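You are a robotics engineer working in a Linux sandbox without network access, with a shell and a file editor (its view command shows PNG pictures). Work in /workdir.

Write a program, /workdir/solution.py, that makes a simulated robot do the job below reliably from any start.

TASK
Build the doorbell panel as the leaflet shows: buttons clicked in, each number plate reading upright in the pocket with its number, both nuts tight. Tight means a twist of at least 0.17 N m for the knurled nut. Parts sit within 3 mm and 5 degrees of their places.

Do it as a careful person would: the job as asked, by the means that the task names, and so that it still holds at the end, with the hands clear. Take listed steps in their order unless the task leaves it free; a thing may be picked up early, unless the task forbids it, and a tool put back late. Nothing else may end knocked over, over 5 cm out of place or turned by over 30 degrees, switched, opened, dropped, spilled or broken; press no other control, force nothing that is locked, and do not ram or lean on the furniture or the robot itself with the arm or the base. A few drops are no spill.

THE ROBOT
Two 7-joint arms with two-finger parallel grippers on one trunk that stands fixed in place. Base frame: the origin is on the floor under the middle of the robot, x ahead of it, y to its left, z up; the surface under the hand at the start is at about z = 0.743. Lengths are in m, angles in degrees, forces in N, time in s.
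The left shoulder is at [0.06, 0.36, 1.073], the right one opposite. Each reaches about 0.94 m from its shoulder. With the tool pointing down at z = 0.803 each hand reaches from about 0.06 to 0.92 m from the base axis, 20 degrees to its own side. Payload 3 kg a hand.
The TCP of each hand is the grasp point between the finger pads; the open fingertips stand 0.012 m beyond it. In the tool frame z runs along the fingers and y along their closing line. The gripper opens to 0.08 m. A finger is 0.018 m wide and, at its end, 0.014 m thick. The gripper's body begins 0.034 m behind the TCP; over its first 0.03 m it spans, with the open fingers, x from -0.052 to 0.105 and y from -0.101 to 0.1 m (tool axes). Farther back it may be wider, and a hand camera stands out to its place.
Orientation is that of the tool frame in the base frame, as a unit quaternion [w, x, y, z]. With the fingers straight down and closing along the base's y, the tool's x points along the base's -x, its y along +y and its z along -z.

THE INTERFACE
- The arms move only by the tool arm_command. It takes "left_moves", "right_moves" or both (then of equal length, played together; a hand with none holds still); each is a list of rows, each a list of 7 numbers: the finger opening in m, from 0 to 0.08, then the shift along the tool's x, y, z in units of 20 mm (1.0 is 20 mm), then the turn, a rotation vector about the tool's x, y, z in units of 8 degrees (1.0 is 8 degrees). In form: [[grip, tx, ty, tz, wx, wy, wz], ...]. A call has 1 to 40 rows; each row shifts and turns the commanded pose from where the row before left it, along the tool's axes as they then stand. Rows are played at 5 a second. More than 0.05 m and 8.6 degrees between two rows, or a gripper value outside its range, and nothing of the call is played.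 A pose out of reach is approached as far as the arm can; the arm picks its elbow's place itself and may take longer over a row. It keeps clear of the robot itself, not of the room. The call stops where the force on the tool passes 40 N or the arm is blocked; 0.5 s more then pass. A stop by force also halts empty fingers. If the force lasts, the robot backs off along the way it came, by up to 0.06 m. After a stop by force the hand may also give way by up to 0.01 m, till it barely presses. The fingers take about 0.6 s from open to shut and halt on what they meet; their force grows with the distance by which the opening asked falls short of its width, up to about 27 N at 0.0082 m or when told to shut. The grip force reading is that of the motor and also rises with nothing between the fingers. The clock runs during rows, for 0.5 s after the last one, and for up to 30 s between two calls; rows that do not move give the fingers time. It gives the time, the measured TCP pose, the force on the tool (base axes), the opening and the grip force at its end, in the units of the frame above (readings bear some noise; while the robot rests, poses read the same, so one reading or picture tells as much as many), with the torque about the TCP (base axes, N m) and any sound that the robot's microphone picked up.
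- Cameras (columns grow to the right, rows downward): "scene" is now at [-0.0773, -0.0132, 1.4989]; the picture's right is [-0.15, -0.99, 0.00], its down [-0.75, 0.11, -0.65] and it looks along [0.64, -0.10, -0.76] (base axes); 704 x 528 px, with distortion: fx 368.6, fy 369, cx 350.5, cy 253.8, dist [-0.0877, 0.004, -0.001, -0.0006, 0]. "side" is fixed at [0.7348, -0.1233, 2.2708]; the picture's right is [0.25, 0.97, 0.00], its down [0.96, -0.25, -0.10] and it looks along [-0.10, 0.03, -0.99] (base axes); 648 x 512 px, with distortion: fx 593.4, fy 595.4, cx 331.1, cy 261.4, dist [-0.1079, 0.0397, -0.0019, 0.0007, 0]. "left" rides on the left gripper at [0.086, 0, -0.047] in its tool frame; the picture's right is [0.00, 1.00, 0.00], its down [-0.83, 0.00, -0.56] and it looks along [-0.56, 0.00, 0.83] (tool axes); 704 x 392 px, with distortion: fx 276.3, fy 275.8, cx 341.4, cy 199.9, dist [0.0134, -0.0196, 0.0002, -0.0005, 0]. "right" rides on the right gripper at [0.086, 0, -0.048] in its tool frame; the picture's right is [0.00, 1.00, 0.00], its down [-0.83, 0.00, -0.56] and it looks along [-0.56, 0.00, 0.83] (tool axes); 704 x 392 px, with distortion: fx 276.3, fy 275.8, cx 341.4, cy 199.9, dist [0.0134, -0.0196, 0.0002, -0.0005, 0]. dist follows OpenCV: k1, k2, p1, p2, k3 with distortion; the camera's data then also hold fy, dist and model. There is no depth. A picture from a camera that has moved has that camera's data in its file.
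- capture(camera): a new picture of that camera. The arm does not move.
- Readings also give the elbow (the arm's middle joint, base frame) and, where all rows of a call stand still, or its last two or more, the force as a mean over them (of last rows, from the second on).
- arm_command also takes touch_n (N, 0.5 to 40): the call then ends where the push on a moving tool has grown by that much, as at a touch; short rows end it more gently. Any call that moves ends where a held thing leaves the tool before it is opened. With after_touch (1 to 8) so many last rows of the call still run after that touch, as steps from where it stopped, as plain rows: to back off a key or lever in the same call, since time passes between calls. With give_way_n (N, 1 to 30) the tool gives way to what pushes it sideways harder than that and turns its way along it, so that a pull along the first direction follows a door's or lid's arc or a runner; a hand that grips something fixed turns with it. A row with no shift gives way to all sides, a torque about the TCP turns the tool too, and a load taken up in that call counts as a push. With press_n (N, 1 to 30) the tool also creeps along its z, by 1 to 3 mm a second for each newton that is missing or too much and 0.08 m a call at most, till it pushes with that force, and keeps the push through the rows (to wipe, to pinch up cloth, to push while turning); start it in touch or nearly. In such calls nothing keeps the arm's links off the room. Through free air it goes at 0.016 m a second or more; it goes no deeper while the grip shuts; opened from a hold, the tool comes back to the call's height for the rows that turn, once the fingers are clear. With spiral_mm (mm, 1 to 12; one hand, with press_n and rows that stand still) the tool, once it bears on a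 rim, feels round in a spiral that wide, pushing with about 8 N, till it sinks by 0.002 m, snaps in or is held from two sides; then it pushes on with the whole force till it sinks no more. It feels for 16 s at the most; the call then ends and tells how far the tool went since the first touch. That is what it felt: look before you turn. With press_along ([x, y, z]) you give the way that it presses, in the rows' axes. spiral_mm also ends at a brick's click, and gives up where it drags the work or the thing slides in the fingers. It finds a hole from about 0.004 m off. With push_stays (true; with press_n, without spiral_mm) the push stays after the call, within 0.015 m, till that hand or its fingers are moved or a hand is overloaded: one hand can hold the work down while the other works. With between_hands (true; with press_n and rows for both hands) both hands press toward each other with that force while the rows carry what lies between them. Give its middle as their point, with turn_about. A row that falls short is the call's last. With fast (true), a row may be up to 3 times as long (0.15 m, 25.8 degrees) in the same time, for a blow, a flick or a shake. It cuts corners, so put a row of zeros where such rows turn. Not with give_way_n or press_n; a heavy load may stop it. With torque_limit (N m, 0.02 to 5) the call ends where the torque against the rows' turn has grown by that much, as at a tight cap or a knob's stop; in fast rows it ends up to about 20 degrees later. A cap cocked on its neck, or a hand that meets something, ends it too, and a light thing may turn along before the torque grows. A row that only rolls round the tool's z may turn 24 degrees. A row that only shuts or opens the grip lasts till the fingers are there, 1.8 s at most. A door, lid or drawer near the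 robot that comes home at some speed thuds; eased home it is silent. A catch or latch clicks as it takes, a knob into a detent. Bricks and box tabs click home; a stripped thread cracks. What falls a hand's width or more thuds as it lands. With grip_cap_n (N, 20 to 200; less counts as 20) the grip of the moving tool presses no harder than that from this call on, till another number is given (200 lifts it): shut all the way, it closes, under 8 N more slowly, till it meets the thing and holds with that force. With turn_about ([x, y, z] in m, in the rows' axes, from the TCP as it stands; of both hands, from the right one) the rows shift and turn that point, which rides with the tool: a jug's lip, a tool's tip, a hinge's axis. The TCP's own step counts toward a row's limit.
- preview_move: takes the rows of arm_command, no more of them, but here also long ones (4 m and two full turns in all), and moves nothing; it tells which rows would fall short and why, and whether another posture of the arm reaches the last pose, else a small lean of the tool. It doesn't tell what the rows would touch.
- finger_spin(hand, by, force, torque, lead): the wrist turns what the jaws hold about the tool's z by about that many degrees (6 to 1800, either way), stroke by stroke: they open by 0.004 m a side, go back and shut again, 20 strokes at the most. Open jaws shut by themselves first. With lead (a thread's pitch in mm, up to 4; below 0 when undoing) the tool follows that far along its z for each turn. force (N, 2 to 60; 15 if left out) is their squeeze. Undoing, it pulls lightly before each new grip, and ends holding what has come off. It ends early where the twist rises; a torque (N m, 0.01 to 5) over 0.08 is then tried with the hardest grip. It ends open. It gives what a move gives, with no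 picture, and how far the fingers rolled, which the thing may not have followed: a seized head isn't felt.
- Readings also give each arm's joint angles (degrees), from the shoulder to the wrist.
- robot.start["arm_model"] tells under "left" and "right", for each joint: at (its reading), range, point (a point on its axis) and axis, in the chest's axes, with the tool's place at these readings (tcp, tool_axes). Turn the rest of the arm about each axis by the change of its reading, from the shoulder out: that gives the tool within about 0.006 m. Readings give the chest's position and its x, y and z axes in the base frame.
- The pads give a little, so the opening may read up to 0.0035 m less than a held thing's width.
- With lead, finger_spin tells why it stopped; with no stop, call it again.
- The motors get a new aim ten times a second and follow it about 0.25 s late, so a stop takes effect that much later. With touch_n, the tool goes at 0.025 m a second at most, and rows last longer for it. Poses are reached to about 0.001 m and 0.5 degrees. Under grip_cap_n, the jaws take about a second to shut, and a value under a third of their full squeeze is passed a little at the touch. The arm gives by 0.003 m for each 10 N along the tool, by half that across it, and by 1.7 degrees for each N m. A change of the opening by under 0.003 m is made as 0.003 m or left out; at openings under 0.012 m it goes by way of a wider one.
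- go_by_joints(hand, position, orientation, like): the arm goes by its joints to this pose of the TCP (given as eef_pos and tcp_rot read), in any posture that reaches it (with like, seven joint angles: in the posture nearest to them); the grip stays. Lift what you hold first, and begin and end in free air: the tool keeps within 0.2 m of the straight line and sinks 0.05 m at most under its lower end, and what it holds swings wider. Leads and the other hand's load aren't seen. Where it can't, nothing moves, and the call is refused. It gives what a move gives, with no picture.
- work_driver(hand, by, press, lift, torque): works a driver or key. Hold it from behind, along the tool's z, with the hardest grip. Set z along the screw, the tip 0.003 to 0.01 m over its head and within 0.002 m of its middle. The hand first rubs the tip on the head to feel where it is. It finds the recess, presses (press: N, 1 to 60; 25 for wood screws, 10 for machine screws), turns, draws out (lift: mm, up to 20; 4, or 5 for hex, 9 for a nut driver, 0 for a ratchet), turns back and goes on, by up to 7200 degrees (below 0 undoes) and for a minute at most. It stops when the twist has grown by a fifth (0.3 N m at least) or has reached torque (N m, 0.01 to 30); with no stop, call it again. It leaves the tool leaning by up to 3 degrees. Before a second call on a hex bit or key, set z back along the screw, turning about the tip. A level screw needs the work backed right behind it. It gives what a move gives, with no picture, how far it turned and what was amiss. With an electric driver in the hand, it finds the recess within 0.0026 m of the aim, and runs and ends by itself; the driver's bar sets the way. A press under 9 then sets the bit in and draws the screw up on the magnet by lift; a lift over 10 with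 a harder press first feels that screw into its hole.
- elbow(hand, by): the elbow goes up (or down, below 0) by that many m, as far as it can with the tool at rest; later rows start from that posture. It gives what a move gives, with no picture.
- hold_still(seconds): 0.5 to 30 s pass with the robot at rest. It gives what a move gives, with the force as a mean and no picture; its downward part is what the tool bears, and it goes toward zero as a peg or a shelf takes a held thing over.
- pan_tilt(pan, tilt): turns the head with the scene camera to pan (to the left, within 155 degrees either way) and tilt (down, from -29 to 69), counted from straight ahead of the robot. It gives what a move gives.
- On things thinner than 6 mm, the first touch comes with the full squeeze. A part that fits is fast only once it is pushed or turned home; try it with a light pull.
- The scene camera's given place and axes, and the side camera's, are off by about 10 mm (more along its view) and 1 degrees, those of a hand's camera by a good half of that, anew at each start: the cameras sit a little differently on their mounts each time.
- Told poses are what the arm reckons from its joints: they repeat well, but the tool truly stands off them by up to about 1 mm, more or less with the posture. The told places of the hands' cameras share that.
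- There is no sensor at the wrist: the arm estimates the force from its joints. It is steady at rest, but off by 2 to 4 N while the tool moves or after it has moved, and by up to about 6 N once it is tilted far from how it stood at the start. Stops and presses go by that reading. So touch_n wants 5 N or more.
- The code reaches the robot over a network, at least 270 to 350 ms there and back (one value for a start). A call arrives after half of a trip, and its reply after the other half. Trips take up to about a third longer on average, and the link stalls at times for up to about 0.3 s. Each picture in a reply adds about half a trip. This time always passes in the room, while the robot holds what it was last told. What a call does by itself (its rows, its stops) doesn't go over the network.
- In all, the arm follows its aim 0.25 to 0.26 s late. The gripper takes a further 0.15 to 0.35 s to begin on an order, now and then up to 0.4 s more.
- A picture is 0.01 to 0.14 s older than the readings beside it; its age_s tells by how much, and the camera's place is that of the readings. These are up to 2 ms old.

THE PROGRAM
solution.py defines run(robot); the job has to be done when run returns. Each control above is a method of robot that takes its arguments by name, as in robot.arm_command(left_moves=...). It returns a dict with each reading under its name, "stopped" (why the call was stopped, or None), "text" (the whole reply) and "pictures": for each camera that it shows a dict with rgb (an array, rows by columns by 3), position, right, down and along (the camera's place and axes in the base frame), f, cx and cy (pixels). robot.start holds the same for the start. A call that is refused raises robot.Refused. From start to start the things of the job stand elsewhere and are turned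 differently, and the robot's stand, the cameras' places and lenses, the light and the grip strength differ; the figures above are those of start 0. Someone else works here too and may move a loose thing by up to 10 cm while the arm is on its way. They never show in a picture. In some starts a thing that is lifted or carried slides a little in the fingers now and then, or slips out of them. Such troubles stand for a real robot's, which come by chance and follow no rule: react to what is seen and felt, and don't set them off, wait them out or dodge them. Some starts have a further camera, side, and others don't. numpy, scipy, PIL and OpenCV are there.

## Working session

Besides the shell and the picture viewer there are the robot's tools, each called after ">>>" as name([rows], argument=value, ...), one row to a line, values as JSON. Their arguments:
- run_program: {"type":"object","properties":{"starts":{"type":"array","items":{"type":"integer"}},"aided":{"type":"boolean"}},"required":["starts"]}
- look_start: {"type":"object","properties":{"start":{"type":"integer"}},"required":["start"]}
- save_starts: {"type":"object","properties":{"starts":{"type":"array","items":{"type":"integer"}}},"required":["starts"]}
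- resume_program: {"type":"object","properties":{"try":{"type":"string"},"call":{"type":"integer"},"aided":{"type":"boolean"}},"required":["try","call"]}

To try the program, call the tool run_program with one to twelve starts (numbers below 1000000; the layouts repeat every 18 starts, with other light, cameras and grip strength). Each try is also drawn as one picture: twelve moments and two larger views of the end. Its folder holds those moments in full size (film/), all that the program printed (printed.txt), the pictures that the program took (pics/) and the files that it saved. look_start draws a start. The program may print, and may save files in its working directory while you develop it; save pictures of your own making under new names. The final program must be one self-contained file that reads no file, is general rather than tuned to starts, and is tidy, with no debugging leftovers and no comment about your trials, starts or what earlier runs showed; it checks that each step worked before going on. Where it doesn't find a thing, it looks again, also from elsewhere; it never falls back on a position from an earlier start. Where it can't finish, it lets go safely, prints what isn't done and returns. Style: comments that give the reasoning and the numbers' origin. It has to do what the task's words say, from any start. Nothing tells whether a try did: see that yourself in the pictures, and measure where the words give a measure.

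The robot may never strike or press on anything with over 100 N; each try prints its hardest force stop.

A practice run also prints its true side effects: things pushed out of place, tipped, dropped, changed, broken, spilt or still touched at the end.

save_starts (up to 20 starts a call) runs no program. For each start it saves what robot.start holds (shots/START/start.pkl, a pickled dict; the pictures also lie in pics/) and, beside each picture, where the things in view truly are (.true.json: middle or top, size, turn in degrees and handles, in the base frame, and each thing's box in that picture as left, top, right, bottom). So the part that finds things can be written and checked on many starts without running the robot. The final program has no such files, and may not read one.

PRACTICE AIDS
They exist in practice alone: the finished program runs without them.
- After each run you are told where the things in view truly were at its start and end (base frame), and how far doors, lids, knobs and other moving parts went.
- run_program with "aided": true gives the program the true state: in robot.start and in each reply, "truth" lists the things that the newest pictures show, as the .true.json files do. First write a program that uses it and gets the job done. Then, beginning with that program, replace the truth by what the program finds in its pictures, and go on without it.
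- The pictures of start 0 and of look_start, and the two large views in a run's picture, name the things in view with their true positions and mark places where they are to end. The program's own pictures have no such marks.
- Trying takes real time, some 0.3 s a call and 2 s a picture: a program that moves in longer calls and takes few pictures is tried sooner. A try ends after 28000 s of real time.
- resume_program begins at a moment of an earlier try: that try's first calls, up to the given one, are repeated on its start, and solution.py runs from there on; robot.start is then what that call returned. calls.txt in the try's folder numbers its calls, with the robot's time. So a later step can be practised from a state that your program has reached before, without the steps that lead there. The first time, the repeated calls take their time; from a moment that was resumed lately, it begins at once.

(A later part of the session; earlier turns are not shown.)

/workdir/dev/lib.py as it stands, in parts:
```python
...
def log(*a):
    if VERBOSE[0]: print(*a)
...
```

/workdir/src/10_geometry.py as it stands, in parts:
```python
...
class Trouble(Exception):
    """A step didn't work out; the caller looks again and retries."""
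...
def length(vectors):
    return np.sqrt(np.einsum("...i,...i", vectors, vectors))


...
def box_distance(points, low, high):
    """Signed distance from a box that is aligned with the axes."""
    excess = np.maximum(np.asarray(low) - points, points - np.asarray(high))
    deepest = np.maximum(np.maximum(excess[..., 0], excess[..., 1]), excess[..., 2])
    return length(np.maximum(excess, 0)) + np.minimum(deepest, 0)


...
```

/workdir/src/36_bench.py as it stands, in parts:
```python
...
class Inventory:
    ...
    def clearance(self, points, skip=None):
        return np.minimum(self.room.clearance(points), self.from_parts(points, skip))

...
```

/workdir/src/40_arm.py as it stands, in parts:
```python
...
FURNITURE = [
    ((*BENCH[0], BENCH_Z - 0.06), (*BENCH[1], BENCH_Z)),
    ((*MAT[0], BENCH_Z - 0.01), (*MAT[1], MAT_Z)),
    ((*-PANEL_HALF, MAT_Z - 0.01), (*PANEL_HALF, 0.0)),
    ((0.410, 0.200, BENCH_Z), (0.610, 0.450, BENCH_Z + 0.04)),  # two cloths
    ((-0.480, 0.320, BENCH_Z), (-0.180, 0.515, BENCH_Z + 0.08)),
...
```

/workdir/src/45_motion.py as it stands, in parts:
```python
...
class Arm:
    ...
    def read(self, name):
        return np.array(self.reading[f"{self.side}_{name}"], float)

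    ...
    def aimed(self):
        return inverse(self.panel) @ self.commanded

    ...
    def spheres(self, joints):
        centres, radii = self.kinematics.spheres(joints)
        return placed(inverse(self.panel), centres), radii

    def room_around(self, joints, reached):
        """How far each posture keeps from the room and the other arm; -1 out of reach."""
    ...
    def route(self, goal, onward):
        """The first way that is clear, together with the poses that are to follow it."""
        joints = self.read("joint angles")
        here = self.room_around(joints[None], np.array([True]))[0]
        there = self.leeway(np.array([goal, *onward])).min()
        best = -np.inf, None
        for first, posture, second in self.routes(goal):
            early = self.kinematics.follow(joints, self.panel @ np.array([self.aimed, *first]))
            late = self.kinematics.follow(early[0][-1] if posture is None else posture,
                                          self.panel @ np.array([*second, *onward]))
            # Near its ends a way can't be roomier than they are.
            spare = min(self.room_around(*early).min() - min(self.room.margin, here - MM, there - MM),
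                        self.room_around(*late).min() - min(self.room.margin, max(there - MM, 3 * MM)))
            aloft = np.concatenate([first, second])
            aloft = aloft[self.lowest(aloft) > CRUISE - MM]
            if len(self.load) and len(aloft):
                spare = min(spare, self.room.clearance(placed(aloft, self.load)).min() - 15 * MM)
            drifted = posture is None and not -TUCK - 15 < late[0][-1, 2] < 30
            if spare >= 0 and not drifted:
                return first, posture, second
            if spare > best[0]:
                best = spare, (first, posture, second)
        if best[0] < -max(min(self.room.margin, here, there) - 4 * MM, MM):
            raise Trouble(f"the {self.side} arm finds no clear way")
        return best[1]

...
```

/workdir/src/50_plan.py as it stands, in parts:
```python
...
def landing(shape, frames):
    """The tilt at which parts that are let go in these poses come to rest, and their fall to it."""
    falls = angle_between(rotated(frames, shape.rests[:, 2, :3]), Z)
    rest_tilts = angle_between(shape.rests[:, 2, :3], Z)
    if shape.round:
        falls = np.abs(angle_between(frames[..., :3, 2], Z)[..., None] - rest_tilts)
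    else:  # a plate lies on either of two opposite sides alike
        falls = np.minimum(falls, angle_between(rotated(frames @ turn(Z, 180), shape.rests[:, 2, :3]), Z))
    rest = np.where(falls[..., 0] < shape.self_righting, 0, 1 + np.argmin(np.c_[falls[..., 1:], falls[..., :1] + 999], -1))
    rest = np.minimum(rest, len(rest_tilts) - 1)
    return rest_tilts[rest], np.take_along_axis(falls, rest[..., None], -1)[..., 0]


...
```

```bash
cd /workdir && cat src/60_job.py; cat dev/lib.py
```

```text
# ======================================================================================
# The job
# ======================================================================================

def seat_at(shape, place, floor=FLOOR):
    return pose([*place, floor + shape.height / 2])


FACE_TOP = 2.5 * MM
# In the leaflet's order: the kind of part, and its pose once it is fitted.
STEPS = ([(SPEAKER, seat_at(SPEAKER, SPEAKER_WELL))]
         + [(BUTTON, seat_at(BUTTON, socket)) for socket in SOCKETS]
         + [(plate, seat_at(plate, pocket)) for plate, pocket in zip(PLATES, POCKETS)]
         + [(FACE_PLATE, seat_at(FACE_PLATE, (0, 0), 0))]
         + [(NUT, seat_at(NUT, stud, FACE_TOP)) for stud in STUDS])

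# Distance, yaw, pitch and roll of the looks at the panel. They vary all four, so that an
# error in the camera's mount can't pass for one in the panel's place.
CALIBRATION_LOOKS = [(0.24, 0, 20, 0), (0.17, 0, 15, 0), (0.17, -45, 5, 20), (0.14, -90, 10, 0), (0.20, -90, 35, 0),
                     (0.17, 0, 40, -20), (0.17, 45, 5, -20), (0.14, 90, 10, 0), (0.20, 90, 35, 0), (0.13, 0, 10, 0)]
SURVEY = np.array([(side * x, way * y + 0.02, MAT_Z) for side in (1, -1)
                   for x, way in ((0.25, 1), (0.45, -1)) for y in (-0.15, 0, 0.15)])
FEEL_SPEED = 0.012  # m/s: the arm stops 0.25 s late, which then adds under 10 N
TOUCH = 6  # above the 2 to 4 N by which the force reading is off
CLICK = 30  # push fits take up to about 25 N
THREAD_START = 7 * MM  # a nut slides down its stud till it is this far from its seat


class Job:
    def __init__(self, robot):
        self.robot, self.room = robot, Room()
        self.inventory = Inventory(self.room)
        self.arms = []  # those that are calibrated

    # ---- Getting to know the bench ----

    def find_panel(self):
        """The panel's rough pose in the base frame."""
        ahead = shift(0.45, 0, PANEL_HEIGHT_GUESS) @ turn(Z, -90)
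        pictures = self.robot.start["pictures"]
        for pan in (0, 35, -35, None):
            score, panel = max((match_panel(View(picture), ahead, 0.95, np.arange(-90, 91, 6), 5 * MM)
                                for picture in pictures.values()), key=lambda match: match[0])
            log('panel', score) #dev
            if score > 0.47:
                return panel
            if pan is not None:
                self.robot.pan_tilt(pan=pan, tilt=50)
                pictures = self.robot.capture(camera="scene")["pictures"]
        raise Trouble("the back panel is nowhere to be seen")

    def calibrate(self, arm):
        """Tells whether the arm got enough looks at the panel to work with."""
        goals = [arm.viewpoint((0.025, 0, 0), *look) for look in CALIBRATION_LOOKS[:2]]
        if goals[0] is None or goals[1] is None:
            return False
        arm.other.park()
        for look in CALIBRATION_LOOKS:
            view = self.look_at(arm, (0.025, 0, 0), *look)
            if view and arm.calibration.add(view):
                self.room.margin = 15 * MM
        log('calibrated', arm.side, len(arm.calibration.sightings), arm.calibration.values * 1000) #dev
        return len(arm.calibration.sightings) >= 5

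    def set_up(self):
        panel = self.find_panel()
        arms = sorted((Arm(self.robot, side, self.room, panel) for side in ("left", "right")),
                      key=lambda arm: length(arm.shoulder))
        arms[0].other, arms[1].other = arms[1], arms[0]
        for arm in arms:
            arm.calibration = Calibration(arms[0].panel)
            if self.calibrate(arm):
                self.arms.append(arm)
                if self.room.leaflet is None:
                    views = [self.look_at(arm, (x, 0.17, 0), 0.3, 0, -10) for x in (-0.08, 0.08)]
                    self.room.leaflet = find_leaflet(views) if all(views) else None
                    log('leaflet', self.room.leaflet is not None and self.room.leaflet[:2, [3, 0]].T.ravel()) #dev
            arm.calibration.sightings = []
        if not self.arms:
            raise Trouble("neither arm gets a good look at the panel")
        self.inventory.search(self.survey(SURVEY if self.arms[-1].side == "right" else np.roll(SURVEY, 6, 0)), BENCH)

    @staticmethod
    def look_at(arm, target, *how):
        """A picture of the target, or None if the arm can't get a view of it."""
        goal = arm.viewpoint(target, *how)
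        if goal is None:
            return None
        arm.grip = OPEN
        try:
            arm.travel(goal)
        except Trouble as trouble:
            log('look_at', trouble) #dev
            return None
        return arm.look()

    def nearest_first(self, place):
        return sorted(self.arms, key=lambda arm: length(arm.shoulder - place))

    def survey(self, targets, yaw=0):
        views = []
        for target in targets:
            arm = self.nearest_first(target)[0]
            arm.other.park()
            views.append(self.look_at(arm, target, 0.25, yaw, 20))
        return list(filter(None, views))

    def hunt(self, shape, near):
        """Looks for a lost part: around a place first, then everywhere, then from other sides."""
        x, y = grid(np.arange(-0.45, 0.46, 0.18), [-0.14, 0.01, 0.16])
        targets = np.c_[x, y, 0 * x + MAT_Z]
        targets = targets[np.argsort(length(targets - near))]
        for yaw, group in itertools.product((0, 50, -50), np.split(targets, 6)):
            views = self.survey(group, yaw)
            if views:
                self.inventory.search(views, [group.min(0)[:2] - 0.15, group.max(0)[:2] + 0.15])
            if any(part.shape is shape for part in self.inventory.loose):
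                return
        raise Trouble(f"the {shape.name} is nowhere to be seen")

    # ---- Taking a part ----

    def inspect(self, arm, part, yaw):
        """Measures the part and its neighbours from close by. Returns the pictures."""
        shape, views = part.shape, []
        arm.other.park()
        distance = 0.22 if shape is FACE_PLATE else 0.15
        for turned, pitch, roll in ((0, 15, -20), (0, 15, 20), (-70, -5, 0), (70, -5, 0)):
            views += filter(None, [self.look_at(arm, part.place, distance, yaw + turned, pitch, roll)])
            if len(views) > 1:
                part.frame = frame = locate(shape, part.place, views, 2 if len(views) < 3 else 4)
                goodness = quality(shape, frame, views)
                log('inspect', shape.name, len(views), (part.place * 1000).round(1), 'tilt %.0f q %.2f' % (part.tilt, goodness), locate.fits) #dev
                if goodness < POSSIBLE_FIT / 2 or (goodness > SURE_FIT and part.tilt < 1):
                    break
        keep('inspect', part, views) #dev
        if len(views) < 2 or min(quality(shape, part.frame, each) for each in (views, views[-2:])) < GOOD_FIT:
            self.inventory.loose.remove(part)
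            raise Trouble(f"the {shape.name} isn't where it was")
        if shape in PLATES:
            log('legibility', legibility(part.frame, views)) #dev
            part.frame = part.frame @ turn(Z, 180 * (legibility(part.frame, views) < 0))
        self.inventory.update_around(part, views)
        return views

    def choose_move(self, arms, part, seat):
        """The arm and the move that bring the part on; and whether that is to its seat."""
        for arm in arms:
            move = direct_move(arm, self.inventory, part, seat)
            if move:
                return arm, move, True
        moves = [(arm, staging_move(arm, self.inventory, part)) for arm in arms]
        moves = [(arm, move, False) for arm, move in moves if move]
        return min(moves, key=lambda each: each[1].cost, default=(arms[0], None, False))

    def pick(self, arm, part, move, views):
        """Grasps the part and lifts it. Returns its pose in the tool frame."""
        shape = part.shape
        arm.grip = move.opening
        arm.travel(move.grasp @ shift(z=-APPROACH), move.grasp)
        last = arm.look()
        seen = edge_match(shape, part.frame[None], [last])[0]
        matching, shown = colour_match(shape, part.frame[None], [last])
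        log('last look edge %.2f colour %.2f' % (seen, matching[0] / shown[0])); keep('last', part, [last]) #dev
        if seen < 0.2 and matching < 0:
            raise Trouble(f"the {shape.name} has been moved")
        stop = arm.glide(move.grasp, touch_n=TOUCH + 2)
        log('at grasp', difference(move.grasp, arm.tool)[:3] * 1000, stop) #dev
        if apart(arm.tool, move.grasp)[0] > 2.5 * MM:
            raise Trouble(f"the fingers met something on their way to the {shape.name}")
        held = squared(shape, inverse(arm.tool) @ part.frame)
        arm.set_grip(0)
        keep('closed', part, [arm.look()], held) #dev
        self.inventory.loose.remove(part)
        arm.load = placed(held, shape.hull)
        arm.glide(shift(z=0.02) @ arm.aimed)
        self.check_grip(arm, part, held)
        return held

    @staticmethod
    def check_grip(arm, part, held):
        if arm.read("finger_gap") < 8 * MM:
            raise Trouble(f"the {part.shape.name} isn't in the fingers")
        part.frame = arm.tool @ held

    # ---- Letting go of it ----

    def release(self, arm, spare):
        arm.set_grip(arm.read("finger_gap") + spare)
        arm.load = np.zeros((0, 3))

    def set_down(self, arm, part, held):
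        goal = set_down_pose(arm, self.inventory, part, held)[0]
        if goal is None:
            raise Trouble(f"there is no place to set the {part.shape.name} down")
        log('set down', goal[:3, 3], 'heading', heading(goal), 'tilt', angle_between((goal @ held)[:3, 2], Z)) #dev
        arm.travel(shift(z=0.015) @ goal, goal)
        self.check_grip(arm, part, held)
        arm.glide(goal, touch_n=TOUCH)
        part.frame = arm.tool @ held
        keep('down', part, [arm.look()], held) #dev
        self.release(arm, 14 * MM)
        self.inventory.loose.append(part)
        arm.glide(shift(z=0.03) @ arm.aimed)

    def insert(self, arm, part, held, seat):
        """Lowers the held part into its seat, feeling for the opening if it meets the rim."""
        shape = part.shape
        goal = seat_pose(arm, self.inventory, part, held, seat)
        if goal is None:
            raise Trouble(f"the seat of the {shape.name} is out of reach")
        # Heights over the seat: of the first contact, and of where its own weight takes the part.
        entry = {FACE_PLATE: STUD_TOP, NUT: STUD_TOP - FACE_TOP}.get(shape, -FLOOR)
        stop = {BUTTON: 1.7 * MM, NUT: THREAD_START}.get(shape, 0)
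        arm.travel(shift(z=entry + 0.025) @ goal, goal)
        arm.glide(shift(z=entry + 8 * MM) @ goal)
        self.check_grip(arm, part, held)
        keep('hover', part, [arm.look()], held) #dev

        def short():
            return arm.tool[2, 3] - goal[2, 3] - stop

        arm.glide(shift(z=stop - 3 * MM) @ goal, FEEL_SPEED, touch_n=TOUCH + 4 * (shape is FACE_PLATE))
        log('inserted', shape.name, 'short %.1f' % (short() * 1000), difference(goal, arm.tool)[:2] * 1000) #dev
        for _ in range(2):
            if short() > 2.5 * MM:
                arm.play(np.array([arm.aimed] * 3), press_n=10, spiral_mm=3)
                log('spiral', 'short %.1f' % (short() * 1000), difference(goal, arm.tool)[:2] * 1000) #dev
        keep('seated', part, [arm.look()], held) #dev
        if short() > 3 * MM:
            raise Trouble(f"the {shape.name} doesn't go into its place")
        part.frame = arm.tool @ held
        if shape is not NUT:
            self.release(arm, 5 * MM)

    def feel_top(self, arm, top, force, opening=0.0):
        """Pushes on a top with the fingertips. Returns how much higher than expected it is."""
        goal = aim(top + TIP * Z, heading(arm.aimed))
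        if arm.grip != opening:
            arm.glide(shift(z=goal[2, 3] + 9 * MM - arm.aimed[2, 3]) @ arm.aimed)
            arm.set_grip(opening)
            arm.glide(shift(z=8 * MM) @ goal)
        # The arm gives by 0.3 mm for each newton.
        arm.glide(shift(z=-3 * MM - 0.35 * MM * force) @ goal, FEEL_SPEED, touch_n=force)
        log('top', force, difference(goal, arm.tool)[:3] * 1000, arm.reading.get("heard")) #dev
        return arm.tool[2, 3] - goal[2, 3]

    def press_home(self, arm, shape, seat):
        top = placed(seat, [[*shape.handle[:2], shape.height / 2]])[0]
        proud = self.feel_top(arm, top, TOUCH)
        if shape is BUTTON and -2.5 * MM < proud < 4 * MM:
            proud = self.feel_top(arm, top, CLICK)
            if proud > MM and not arm.reading.get("heard"):
                proud = self.feel_top(arm, top, CLICK + 6)
        elif 2 * MM < proud < 4 * MM:
            proud = self.feel_top(arm, top, 2 * TOUCH)
        arm.glide(shift(z=0.02) @ arm.aimed)
        if not -2.5 * MM < proud < (1.2 * MM if shape is BUTTON else 2 * MM):
            raise Trouble(f"the {shape.name} doesn't sit in its place")

    def tighten(self, arm, seat):
        arm.load = np.zeros((0, 3))
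        for _ in range(4):
            rolled = arm.call("finger_spin", hand=arm.side, by=1440, lead=1.0, torque=0.3)["fingers rolled"]
            arm.grip = float(arm.read("finger_gap"))
            log('spun', rolled, (arm.tool[:3, 3] - seat[:3, 3]) * 1000); keep('spun', Part(NUT, seat), [arm.look()]) #dev
            if rolled < 1430:
                break
        proud = self.feel_top(arm, seat[:3, 3] + NUT.height / 2 * Z, TOUCH, 13 * MM)
        arm.glide(shift(z=0.02) @ arm.aimed)
        if abs(proud) > 1.5 * MM:
            raise Trouble("the nut doesn't run down")

    # ---- One step of the leaflet ----

    def fit(self, shape, seat):
        inventory, near, troubles = self.inventory, np.zeros(3), 0
        for _ in range(14):
            if not any(part.shape is shape for part in inventory.loose):
                self.hunt(shape, near)
            part = min((part for part in inventory.loose if part.shape is shape),
                       key=lambda part: part.troubles + length(part.place[:2] - STAGE))
            arm, move, _ = self.choose_move(self.nearest_first(part.place), part, seat)
            held = None
            try:
                views = self.inspect(arm, part, arm.easy_heading(part.place))
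                _, move, direct = self.choose_move([arm], part, seat)
                log('PLAN', shape.name, arm.side, move and ('direct' if direct else 'stage', round(heading(move.grasp)), round(angle_between(move.grasp[:3, 2], -Z)), move.opening, round(heading(move.goal)))) #dev
                if not move:
                    raise Trouble(f"there is no way to grasp the {shape.name}")
                held = self.pick(arm, part, move, views)
                if not direct:
                    self.set_down(arm, part, held)
                    continue
                self.insert(arm, part, held, seat)
                held = None
                inventory.loose.append(part)
                if shape is NUT:
                    self.tighten(arm, seat)
                else:
                    self.press_home(arm, shape, seat)
                inventory.loose.remove(part)
                inventory.fitted.append(Part(shape, seat))
                return
            except Trouble as trouble:
                log('TROUBLE', trouble) #dev
                part.troubles, troubles, near = part.troubles + 1, troubles + 1, part.place
                self.clear_hand(arm, part, held)
                if troubles > 6:
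                    raise
        raise Trouble(f"the {shape.name} can't be brought to its place")

    def clear_hand(self, arm, part, held):
        """After a trouble: lifts the hand, and sets down on the mat what it still holds."""
        if arm.lowest(arm.tool) < CRUISE:
            arm.glide(shift(z=0.03) @ arm.tool)
        if held is not None and arm.read("finger_gap") > 8 * MM:
            self.set_down(arm, part, held)
        arm.load = np.zeros((0, 3))


def run(robot):
    job, done = Job(robot), 0
    try:
        done = resume(job) #dev
        job.set_up()
        for shape, seat in STEPS[done:]:
            checkpoint(job, done) #dev
            job.fit(shape, seat)
            done += 1
    except Trouble as trouble:
        print(f"Stopped: {trouble}. Not fitted: {', '.join(shape.name for shape, _ in STEPS[done:])}.")
    final_look(job) #dev
    for arm in job.arms:
        arm.park()
"""Loads the sources for offline work."""
import glob, pickle, json, os, sys, time
for _f in sorted(glob.glob('/workdir/src/*.py')): exec(compile(open(_f).read(), _f, 'exec'))
np.set_printoptions(precision=3, suppress=True, linewidth=200)
VERBOSE = [False]
def log(*a):
    if VERBOSE[0]: print(*a)
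def keep(*a): pass
def read_log(run):
    f = open(f'/workdir/runs/{run}/log.pkl', 'rb'); out = []
    while True:
        try: out.append(pickle.load(f))
        except EOFError: return out
def decoded(o):
    if isinstance(o, dict) and o.get('pictures'):
        o = dict(o); o['pictures'] = {n: dict(p, rgb=cv2.imdecode(np.frombuffer(p['rgb'], np.uint8), 1)) if isinstance(p['rgb'], bytes) else p for n, p in o['pictures'].items()}
    return o
def save(n, im): cv2.imwrite(f'/workdir/tmp/{n}.png', np.clip(im, 0, 255).astype(np.uint8)[:, :, ::-1] if im.ndim == 3 else im)
def tile(ims, cols):
    h = max(i.shape[0] for i in ims); w = max(i.shape[1] for i in ims)
    ims = [cv2.copyMakeBorder(np.ascontiguousarray(i), 0, h - i.shape[0], 0, w - i.shape[1], 0) for i in ims]
    while len(ims) % cols: ims.append(np.zeros_like(ims[0]))
    return np.vstack([np.hstack(ims[i:i + cols]) for i in range(0, len(ims), cols)])
def label(im, t, y=12):
    im = np.ascontiguousarray(im); cv2.putText(im, t, (3, y), 0, 0.42, (0, 0, 0), 3); cv2.putText(im, t, (3, y), 0, 0.42, (255, 255, 0), 1); return im
class Refused(Exception): pass
class DryRobot:
    """Follows rows exactly; for checking plans without the simulator."""
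    Refused = Refused
    def __init__(s, start):
        s.start = pickle.load(open(f'/workdir/shots/{start}/start.pkl', 'rb')); s.state = {k: v for k, v in s.start.items() if k != 'pictures'}
        s.kin = {n: Kinematics(s.start, n) for n in ('left', 'right')}; s.t = 0
    def arm_command(s, **k):
        n = 'left' if 'left_moves' in k else 'right'; st = s.state = dict(s.state)
        T = pose(st[n + '_eef_pos'], Rotation.from_quat(np.roll(st[n + '_tcp_rot'], -1)).as_matrix())
        path = []
        for r in np.array(k[n + '_moves']):
            assert length(r[1:4]) <= 2.5 and length(r[4:]) * 8 <= 8.6, r
            T = T @ pose(r[1:4] * .02, Rotation.from_rotvec(np.radians(r[4:] * 8)).as_matrix()); s.t += .2; path.append(T)
        s.t += .8; s.calls = getattr(s, 'calls', 0) + 1
        st[n + '_eef_pos'] = T[:3, 3]; st[n + '_tcp_rot'] = np.roll(Rotation.from_matrix(T[:3, :3]).as_quat(), 1); st[n + '_joint angles'] = s.kin[n].follow(np.array(st[n + '_joint angles']), np.array(path))[0][-1]
        return st
    def go_by_joints(s, hand, position, orientation, like):
        s.state = dict(s.state); s.state[hand + '_joint angles'] = np.array(like); s.t += 1.5; s.postures = getattr(s, 'postures', 0) + 1; return s.state
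GATHER = ['010_start0'] + [f'011_start{s}' for s in (1, 2, 3, 4, 6, 7, 8, 9, 10, 11, 14, 16)] + ['009_start13']
def load_views(run, base=None):
    L = read_log(run); st = last = L[0][2]; views = []
    if base: st = pickle.load(open(f'/workdir/runs/{base}/log.pkl', 'rb'))[2]
    for i, (n, k, o) in enumerate(L):
        if n == 'capture' and k['camera'] in ('left', 'right'):
            s = k['camera']; v = View(decoded(o)['pictures'][s]); v.side = s; v.index = i
            v.joints = np.array(last[s + '_joint angles']); v.gap = last[s + '_finger_gap']
            t0 = pose(st[s + '_eef_pos'], Rotation.from_quat(np.roll(st[s + '_tcp_rot'], -1)).as_matrix())
            v.told_tool = v.told @ inverse(inverse(t0) @ View(st['pictures'][s]).told)
            v.read_tool = pose(last[s + '_eef_pos'], Rotation.from_quat(np.roll(last[s + '_tcp_rot'], -1)).as_matrix())
            views.append(v)
        if isinstance(o, dict) and 'left_eef_pos' in o: last = o
    return st, views
def gathered(run):
    st, views = load_views(run); d = pickle.load(open(f'/workdir/runs/{run}/prep.pkl', 'rb'))
    for v, (c, t, k) in zip(views, d['cams']): v.camera, v.tool, v.calib = c, t, k
    for side in ('left', 'right'):
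        vs = [v for v in views if v.side == side]
        if vs:
            c = colour_cast(vs[:10])
            for v in vs: v.cast = c
    return views, d['truth']
def later_views(run, base):
    st, views = load_views(run, base); d = pickle.load(open(f'/workdir/runs/{base}/prep.pkl', 'rb'))
    casts = {v.side: v.cast for v in gathered(base)[0]}
    for v in views:
        c = Calibration(d['cal'][v.side][0]); c.values = d['cal'][v.side][1]; c.apply(v); v.cast = casts[v.side]
    return views, d['truth']
def crop(v, p, half, size=300, draw=None):
    """A virtual camera turned toward p, showing +-half metres."""
    p = np.array(p, float); z = unit(p - v.eye); x = unit(np.cross(z, v.camera[:3, 1])); y = np.cross(z, x)
    g = np.linspace(-half, half, size); P = p + g[None, :, None] * x + g[:, None, None] * y
    im = np.ascontiguousarray(sample(v.rgb, v.project(P), cv2.INTER_CUBIC))
    for pts, col in (draw or []):
        r = pts - v.eye; r = r * (length(p - v.eye) / (r @ z))[:, None]
        for a, b in zip((r @ x / half + 1) * (size - 1) / 2, (r @ y / half + 1) * (size - 1) / 2): cv2.circle(im, (int(a * 8), int(b * 8)), 5, col, -1, cv2.LINE_AA, 3)
    return im

PAL = np.array([(60,60,90),(110,120,110),(255,255,160),(255,255,255),(190,190,190),(0,0,0),(255,0,0),(255,140,0),(200,180,0),(0,200,0),(0,200,200),(0,0,255),(150,0,220),(255,130,200)], np.uint8)
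```

```bash
cd /workdir && python3 - <<'E'
import re
p='src/50_plan.py'; s=open(p).read()
old=s[s.index("    rest = np.where(falls[..., 0] < shape.self_righting"):s.index("    return rest_tilts[rest]")]
new='''    rest = np.where(falls[..., 0] < shape.self_righting, 0, np.argmin(falls + 360 * (rest_tilts < 1), -1))
'''
s=s.replace(old,new); open(p,'w').write(s)
E
time python3 dev/t_plan.py 4 0 3 13 9
```

```text
4 [[-0.27, -0.51], [0.45, -0.55]] 2 rllllllll[button 0/8>4]llrrrrrr!!!!!!! FAILED the right arm finds no clear way cpu 18 sim 439 postures 3
0 [[-0.42, -0.59], [0.29, -0.53]] 2 r!!!!!!! FAILED the right arm finds no clear way cpu 22 sim 20 postures 0
3 [[-0.39, -0.69], [0.32, -0.6]] 2 !!!!!!! FAILED the right arm finds no clear way cpu 3 sim 31 postures 0
13 [[-0.36, -0.95], [0.17, -0.46]] 2 r[speaker 0/10>0]rrrrrrrrr[button 90/0>90]r! FAILED the right arm finds no clear way cpu 8 sim 223 postures 1
9 [[-0.26, -0.65], [0.46, -0.73]] 2 r[speaker 0/0>6]r[speaker 0/0>0]r[speaker 0/0>0]r[speaker 0/0>0]r[speaker 0/0>0]r[speaker 0/0>0]r[speaker 0/0>0]r[speaker 0/0>0]r[speaker 0/0>0]r[speaker 0/0>0]r[speaker 0/0>0]r[speaker 0/0>0]r[speaker 0/0>0]r[speaker 0/0>0] FAILED the speaker can't be brought to its place cpu 37 sim 202 postures 0
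real	1m27.667s
user	1m28.199s
sys	0m1.537s
```

```bash
cd /workdir && python3 - <<'E'
p='src/45_motion.py'; s=open(p).read()
s=s.replace('''            drifted = posture is None''','''            if spare < 0: log('    route', posture is not None, 'here %.3f there %.3f early %.3f late %.3f spare %.3f' % (here, there, self.room_around(*early).min(), self.room_around(*late).min(), spare), early[0][-1].round(), late[0][-1].round()) #dev
            drifted = posture is None''')
open(p,'w').write(s)
E
python3 dev/t_plan.py 3 -v | head -40; python3 dev/t_plan.py 0 -v | grep -B22 -m1 TROUBLE | cut -c1-200
```

```text
PLAN speaker right ('direct', -17, 0, np.float64(0.06), 30)
    route False here 0.035 there 0.016 early -0.008 late -0.006 spare -0.023 [-16.  20.  -5. 131.   3.  29.  -0.] [-17.  32.  -3. 128.   5.  20.  -1.]
    route True here 0.035 there 0.016 early -0.008 late -0.006 spare -0.023 [-16.  20.  -5. 131.   3.  29.  -0.] [-13.  32.  -7. 128.  11.  20.  -5.]
    route True here 0.035 there 0.016 early -0.008 late -0.006 spare -0.023 [-16.  20.  -5. 131.   3.  29.  -0.] [ 13.  37. -30. 126.  42.  27. -27.]
    route False here 0.035 there 0.016 early 0.035 late -0.008 spare -0.023 [ -9.  13.  -6. 139.   3.  28.   7.] [-16.  32.  -5. 128.   7.  20.  -3.]
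    route True here 0.035 there 0.016 early 0.035 late -0.008 spare -0.023 [ -9.  13.  -6. 139.   3.  28.   7.] [-12.  32.  -8. 128.  11.  21.  -6.]
    route True here 0.035 there 0.016 early 0.035 late -0.008 spare -0.023 [ -9.  13.  -6. 139.   3.  28.   7.] [ 10.  36. -28. 126.  39.  26. -25.]
    route False here 0.035 there 0.016 early -0.009 late -0.008 spare -0.023 [-13.   9. -10. 142.   3.  29.  -2.] [-15.  32.  -6. 128.   8.  20.  -4.]
    route True here 0.035 there 0.016 early -0.009 late -0.008 spare -0.023 [-13.   9. -10. 142.   3.  29.  -2.] [-14.  32.  -6. 128.   9.  20.  -4.]
    route True here 0.035 there 0.016 early -0.009 late -0.008 spare -0.023 [-13.   9. -10. 142.   3.  29.  -2.] [  7.  35. -25. 126.  35.  25. -22.]
    route False here 0.035 there 0.016 early 0.035 late -0.008 spare -0.023 [ -1.   5.  -5. 147.   1.  28.  17.] [-14.  32.  -6. 128.   9.  20.  -4.]
    route True here 0.035 there 0.016 early 0.035 late -0.008 spare -0.023 [ -1.   5.  -5. 147.   1.  28.  17.] [-10.  32.  -9. 128.  14.  21.  -8.]
    route True here 0.035 there 0.016 early 0.035 late -0.008 spare -0.023 [ -1.   5.  -5. 147.   1.  28.  17.] [  9.  36. -26. 126.  37.  25. -24.]
    route False here 0.035 there 0.016 early 0.024 late -0.008 spare -0.023 [ -8.  -1. -11. 151.  -0.  30.   5.] [-13.  32.  -7. 128.  11.  20.  -6.]
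    route True here 0.035 there 0.016 early 0.024 late -0.008 spare -0.023 [ -8.  -1. -11. 151.  -0.  30.   5.] [-13.  32.  -7. 128.  10.  20.  -5.]
    route True here 0.035 there 0.016 early 0.024 late -0.008 spare -0.023 [ -8.  -1. -11. 151.  -0.  30.   5.] [  7.  35. -25. 126.  35.  25. -23.]
    route False here 0.035 there 0.016 early 0.035 late -0.008 spare -0.023 [  9.  -4.   2. 153.   0.  31.  34.] [-13.  32.  -7. 128.  10.  20.  -5.]
    route True here 0.035 there 0.016 early 0.035 late -0.008 spare -0.023 [  9.  -4.   2. 153.   0.  31.  34.] [ -5.  33. -14. 128.  21.  22. -12.]
    route True here 0.035 there 0.016 early 0.035 late -0.008 spare -0.023 [  9.  -4.   2. 153.   0.  31.  34.] [ 12.  37. -29. 126.  41.  27. -26.]
TROUBLE the right arm finds no clear way
PLAN speaker right ('direct', -17, 0, np.float64(0.06), 30)
    route False here 0.035 there 0.016 early -0.008 late -0.006 spare -0.023 [-16.  20.  -5. 131.   4.  29.  -0.] [-17.  32.  -3. 128.   5.  20.  -1.]
    route True here 0.035 there 0.016 early -0.008 late -0.006 spare -0.023 [-16.  20.  -5. 131.   4.  29.  -0.] [-13.  32.  -7. 128.  11.  20.  -5.]
    route True here 0.035 there 0.016 early -0.008 late -0.006 spare -0.023 [-16.  20.  -5. 131.   4.  29.  -0.] [ 13.  37. -30. 126.  42.  27. -27.]
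    route False here 0.035 there 0.016 early 0.035 late -0.008 spare -0.023 [ -9.  13.  -6. 139.   3.  28.   7.] [-16.  32.  -5. 128.   7.  20.  -3.]
    route True here 0.035 there 0.016 early 0.035 late -0.008 spare -0.023 [ -9.  13.  -6. 139.   3.  28.   7.] [-12.  32.  -8. 128.  11.  21.  -6.]
    route True here 0.035 there 0.016 early 0.035 late -0.008 spare -0.023 [ -9.  13.  -6. 139.   3.  28.   7.] [ 10.  36. -28. 126.  39.  26. -25.]
    route False here 0.035 there 0.016 early -0.009 late -0.008 spare -0.023 [-13.   9. -10. 142.   3.  29.  -2.] [-15.  32.  -6. 128.   9.  20.  -4.]
    route True here 0.035 there 0.016 early -0.009 late -0.008 spare -0.023 [-13.   9. -10. 142.   3.  29.  -2.] [-14.  32.  -6. 128.   9.  20.  -4.]
    route True here 0.035 there 0.016 early -0.009 late -0.008 spare -0.023 [-13.   9. -10. 142.   3.  29.  -2.] [  7.  35. -25. 126.  35.  25. -22.]
    route False here 0.035 there 0.016 early 0.035 late -0.008 spare -0.023 [ -1.   5.  -5. 147.   1.  28.  17.] [-14.  32.  -6. 128.   9.  20.  -4.]
    route True here 0.035 there 0.016 early 0.035 late -0.008 spare -0.023 [ -1.   5.  -5. 147.   1.  28.  17.] [-10.  32.  -9. 128.  14.  21.  -8.]
    route True here 0.035 there 0.016 early 0.035 late -0.008 spare -0.023 [ -1.   5.  -5. 147.   1.  28.  17.] [  9.  36. -26. 126.  37.  25. -24.]
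    route False here 0.035 there 0.016 early 0.024 late -0.008 spare -0.023 [ -8.  -1. -11. 151.  -0.  30.   5.] [-13.  32.  -7. 128.  11.  20.  -6.]
    route True here 0.035 there 0.016 early 0.024 late -0.008 spare -0.023 [ -8.  -1. -11. 151.  -0.  30.   5.] [-13.  32.  -7. 128.  10.  20.  -5.]
    route True here 0.035 there 0.016 early 0.024 late -0.008 spare -0.023 [ -8.  -1. -11. 151.  -0.  30.   5.] [  7.  35. -25. 126.  35.  25. -23.]
    route False here 0.035 there 0.016 early 0.035 late -0.008 spare -0.023 [  9.  -4.   2. 153.   0.  31.  34.] [-13.  32.  -7. 128.  10.  20.  -5.]
    route True here 0.035 there 0.016 early 0.035 late -0.008 spare -0.023 [  9.  -4.   2. 153.   0.  31.  34.] [ -5.  33. -14. 128.  21.  22. -12.]
    route True here 0.035 there 0.016 early 0.035 late -0.008 spare -0.023 [  9.  -4.   2. 153.   0.  31.  34.] [ 12.  37. -29. 126.  41.  27. -26.]
TROUBLE the right arm finds no clear way
PLAN speaker right ('direct', 8, 0, np.float64(0.06), 30)
inserted speaker short -3.0 [-0.  0.]
    route False here 0.006 there 0.085 early 0.001 late 0.085 spare -0.004 [ -6. -37. -10. 161.  -7.  56.   6.] [ -6. -37. -10. 161.  -7.  56.   6.]
    route True here 0.006 there 0.085 early 0.001 late 0.085 spare -0.004 [ -6. -37. -10. 161.  -7.  56.   6.] [ -5. -37. -10. 161.  -7.  56.   6.]
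    route True here 0.006 there 0.085 early 0.001 late 0.085 spare -0.004 [ -6. -37. -10. 161.  -7.  56.   6.] [ 25. -47. -40. 159. -31.  64.  26.]
    route False here 0.006 there 0.085 early 0.001 late 0.085 spare -0.004 [ -3. -31.  -6. 161.  -4.  49.  10.] [ -6. -37.  -9. 161.  -6.  56.   5.]
    route True here 0.006 there 0.085 early 0.001 late 0.085 spare -0.004 [ -3. -31.  -6. 161.  -4.  49.  10.] [ -2. -38. -13. 160.  -9.  57.   8.]
    route True here 0.006 there 0.085 early 0.001 late 0.085 spare -0.004 [ -3. -31.  -6. 161.  -4.  49.  10.] [ 25. -46. -39. 159. -31.  63.  25.]
    route False here 0.006 there 0.085 early -0.029 late 0.085 spare -0.034 [ -4. -22. -11. 159.  -6.  43.   6.] [ -5. -37. -10. 161.  -7.  56.   6.]
    route True here 0.006 there 0.085 early -0.029 late 0.085 spare -0.034 [ -4. -22. -11. 159.  -6.  43.   6.] [ -6. -37.  -9. 161.  -7.  56.   5.]
    route True here 0.006 there 0.085 early -0.029 late 0.085 spare -0.034 [ -4. -22. -11. 159.  -6.  43.   6.] [ 18. -43. -33. 159. -25.  61.  21.]
    route False here 0.006 there 0.085 early 0.001 late 0.085 spare -0.004 [ -0. -21.  -1. 160.  -0.  41.  15.] [ -7. -37.  -8. 161.  -6.  56.   5.]
    route True here 0.006 there 0.085 early 0.001 late 0.085 spare -0.004 [ -0. -21.  -1. 160.  -0.  41.  15.] [  0. -38. -16. 160. -11.  57.   9.]
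    route True here 0.006 there 0.085 early 0.001 late 0.085 spare -0.004 [ -0. -21.  -1. 160.  -0.  41.  15.] [ 24. -46. -39. 159. -30.  63.  24.]
    route False here 0.006 there 0.085 early -0.014 late 0.085 spare -0.019 [ -1. -11.  -9. 157.  -3.  34.   8.] [ -5. -37. -10. 161.  -7.  56.   6.]
    route True here 0.006 there 0.085 early -0.014 late 0.085 spare -0.019 [ -1. -11.  -9. 157.  -3.  34.   8.] [ -4. -37. -11. 161.  -8.  57.   6.]
    route True here 0.006 there 0.085 early -0.014 late 0.085 spare -0.019 [ -1. -11.  -9. 157.  -3.  34.   8.] [ 17. -43. -32. 160. -25.  61.  20.]
    route False here 0.006 there 0.085 early 0.001 late 0.085 spare -0.004 [  1.  -5.   7. 154.   1.  31.  23.] [ -9. -37.  -6. 161.  -4.  56.   3.]
    route True here 0.006 there 0.085 early 0.001 late 0.085 spare -0.004 [  1.  -5.   7. 154.   1.  31.  23.] [  4. -39. -19. 160. -14.  58.  11.]
    route True here 0.006 there 0.085 early 0.001 late 0.085 spare -0.004 [  1.  -5.   7. 154.   1.  31.  23.] [ 24. -46. -39. 159. -30.  63.  25.]
TROUBLE the right arm finds no clear wayTraceback (most recent call last):
  File "/workdir/dev/t_plan.py", line 27, in <module>
    for shape,seat in STEPS: job.fit(shape,seat)
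                             ~~~~~~~^^^^^^^^^^^^
  File "/workdir/src/60_job.py", line 291, in fit
    held = self.pick(arm, part, move, views)
  File "/workdir/dev/t_plan.py", line 12, in pick
    arm.grip=move.opening; arm.travel(move.grasp@shift(z=-APPROACH),move.grasp); arm.glide(move.grasp)
                           ~~~~~~~~~~^^^^^^^^^^^^^^^^^^^^^^^^^^^^^^^^^^^^^^^^^^
  File "/workdir/src/45_motion.py", line 232, in travel
    first, posture, second = self.route(goal, onward)
                             ~~~~~~~~~~^^^^^^^^^^^^^^
  File "/workdir/src/45_motion.py", line 176, in route
    if spare < 0: log('    route', posture is not None, 'here %.3f there %.3f early %.3f late %.3f spare %.3f' % (here, there, self.room_around(*early).min(), self.room_around(*late).min(), spare), early[0][-1].round(), late[0][-1].round()) #dev
                  ~~~^^^^^^^^^^^^^^^^^^^^^^^^^^^^^^^^^^^^^^^^^^^^^^^^^^^^^^^^^^^^^^^^^^^^^^^^^^^^^^^^^^^^^^^^^^^^^^^^^^^^^^^^^^^^^^^^^^^^^^^^^^^^^^^^^^^^^^^^^^^^^^^^^^^^^^^^^^^^^^^^^^^^^^^^^^^^^^^^^^^^^^^^^^^^^^^^^^^^^^^^^^^^^^^^^^^^^^^^^^^
  File "<string>", line 7, in log
BrokenPipeError: [Errno 32] Broken pipe
Traceback (most recent call last):
  File "/workdir/src/60_job.py", line 286, in fit
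    views = self.inspect(arm, part, arm.easy_heading(part.place))
  File "/workdir/dev/t_plan.py", line 8, in inspect
    arm.other.park(); n=[s.look_at(arm,part.place,.15,yaw,15,r) for r in (-20,20)]
    ~~~~~~~~~~~~~~^^
  File "/workdir/src/45_motion.py", line 249, in park
    self.travel(goal)
    ~~~~~~~~~~~^^^^^^
  File "/workdir/src/45_motion.py", line 232, in travel
    first, posture, second = self.route(goal, onward)
                             ~~~~~~~~~~^^^^^^^^^^^^^^
  File "/workdir/src/45_motion.py", line 183, in route
    raise Trouble(f"the {self.side} arm finds no clear way")
Trouble: the right arm finds no clear way

During handling of the above exception, another exception occurred:

Traceback (most recent call last):
  File "/workdir/dev/t_plan.py", line 27, in <module>
    for shape,seat in STEPS: job.fit(shape,seat)
                             ~~~~~~~^^^^^^^^^^^^
  File "/workdir/src/60_job.py", line 306, in fit
    log('TROUBLE', trouble) #dev
    ~~~^^^^^^^^^^^^^^^^^^^^
  File "<string>", line 7, in log
BrokenPipeError: [Errno 32] Broken pipe
```

```bash
cd /workdir && cat >> dev/lib.py <<'E'

def culprit(arm, joints, reached=None):
    if reached is not None and not reached.all(): return 'unreached at %d/%d %s' % (np.argmin(reached), len(reached), joints[np.argmin(reached)].round())
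    c, r = arm.spheres(joints); o, sz = arm.other.spheres(arm.other.read('joint angles')); large = sz > .02
    opts = {'other': (length(c[:, :, None] - o[large]) - sz[large] - .06).min(2) - r, 'room': arm.room.clearance(c) - r + 1e-6}
    for i, (lo, hi) in enumerate(FURNITURE): opts['box%d' % i] = box_distance(c, lo, hi) - r
    k = min(opts, key=lambda k: opts[k].min()); i, j = np.unravel_index(np.argmin(opts[k]), opts[k].shape)
    return '%s %.3f row %d/%d sphere %d at %s' % (k, opts[k].min(), i, len(joints), j, c[i, j].round(2))
E
python3 - <<'E'
import re
p='/workdir/src/45_motion.py'; s=open(p).read()
a=s.index("            if spare < 0: log('    route'"); b=s.index("            drifted = posture")
s=s[:a]+"            if spare > best[0]: why = (here, there, spare, early, late) #dev\n"+s[b:]
s=s.replace('''            raise Trouble(f"the {self.side} arm finds no clear way")''','''            log('NOWAY here %.3f there %.3f spare %.3f' % why[:3], culprit(self, *why[3]), '|', culprit(self, *why[4]), 'from', self.aimed[:3, 3], 'to', goal[:3, 3]) #dev
            raise Trouble(f"the {self.side} arm finds no clear way")''')
open(p,'w').write(s)
E
for n in 3 0 4 13; do python3 dev/t_plan.py $n -v 2>/dev/null | grep -m1 NOWAY | cut -c1-260; done
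```

```text
NOWAY here 0.035 there 0.016 spare -0.023 box7 0.024 row 6/7 sphere 8 at [ 0.51 -0.19  0.18] | box5 -0.008 row 2/7 sphere 9 at [ 0.55 -0.1   0.16] from [ 0.429 -0.042  0.078] to [ 0.46  -0.089  0.008]
NOWAY here 0.006 there 0.085 spare -0.004 other 0.001 row 1/15 sphere 5 at [-0.   -0.13  0.33] | box7 0.085 row 0/1 sphere 61 at [ 0.45 -0.18  0.28] from [-0.088  0.036  0.04 ] to [ 0.353 -0.204  0.241]
NOWAY here 0.031 there 0.015 spare -0.023 box5 0.024 row 19/23 sphere 74 at [ 0.52 -0.1   0.15] | box5 -0.009 row 4/9 sphere 60 at [0.55 0.   0.16] from [0.44  0.099 0.079] to [0.48  0.06  0.008]
NOWAY here 0.019 there 0.019 spare -1.015 unreached at 28/54 [  -5.   -3.  -13.  170.  -19.    8. -140.] | box0 0.019 row 4/5 sphere 68 at [ 0.03 -0.26 -0.01] from [-0.005 -0.168  0.007] to [ 0.02  -0.17   0.002]
```

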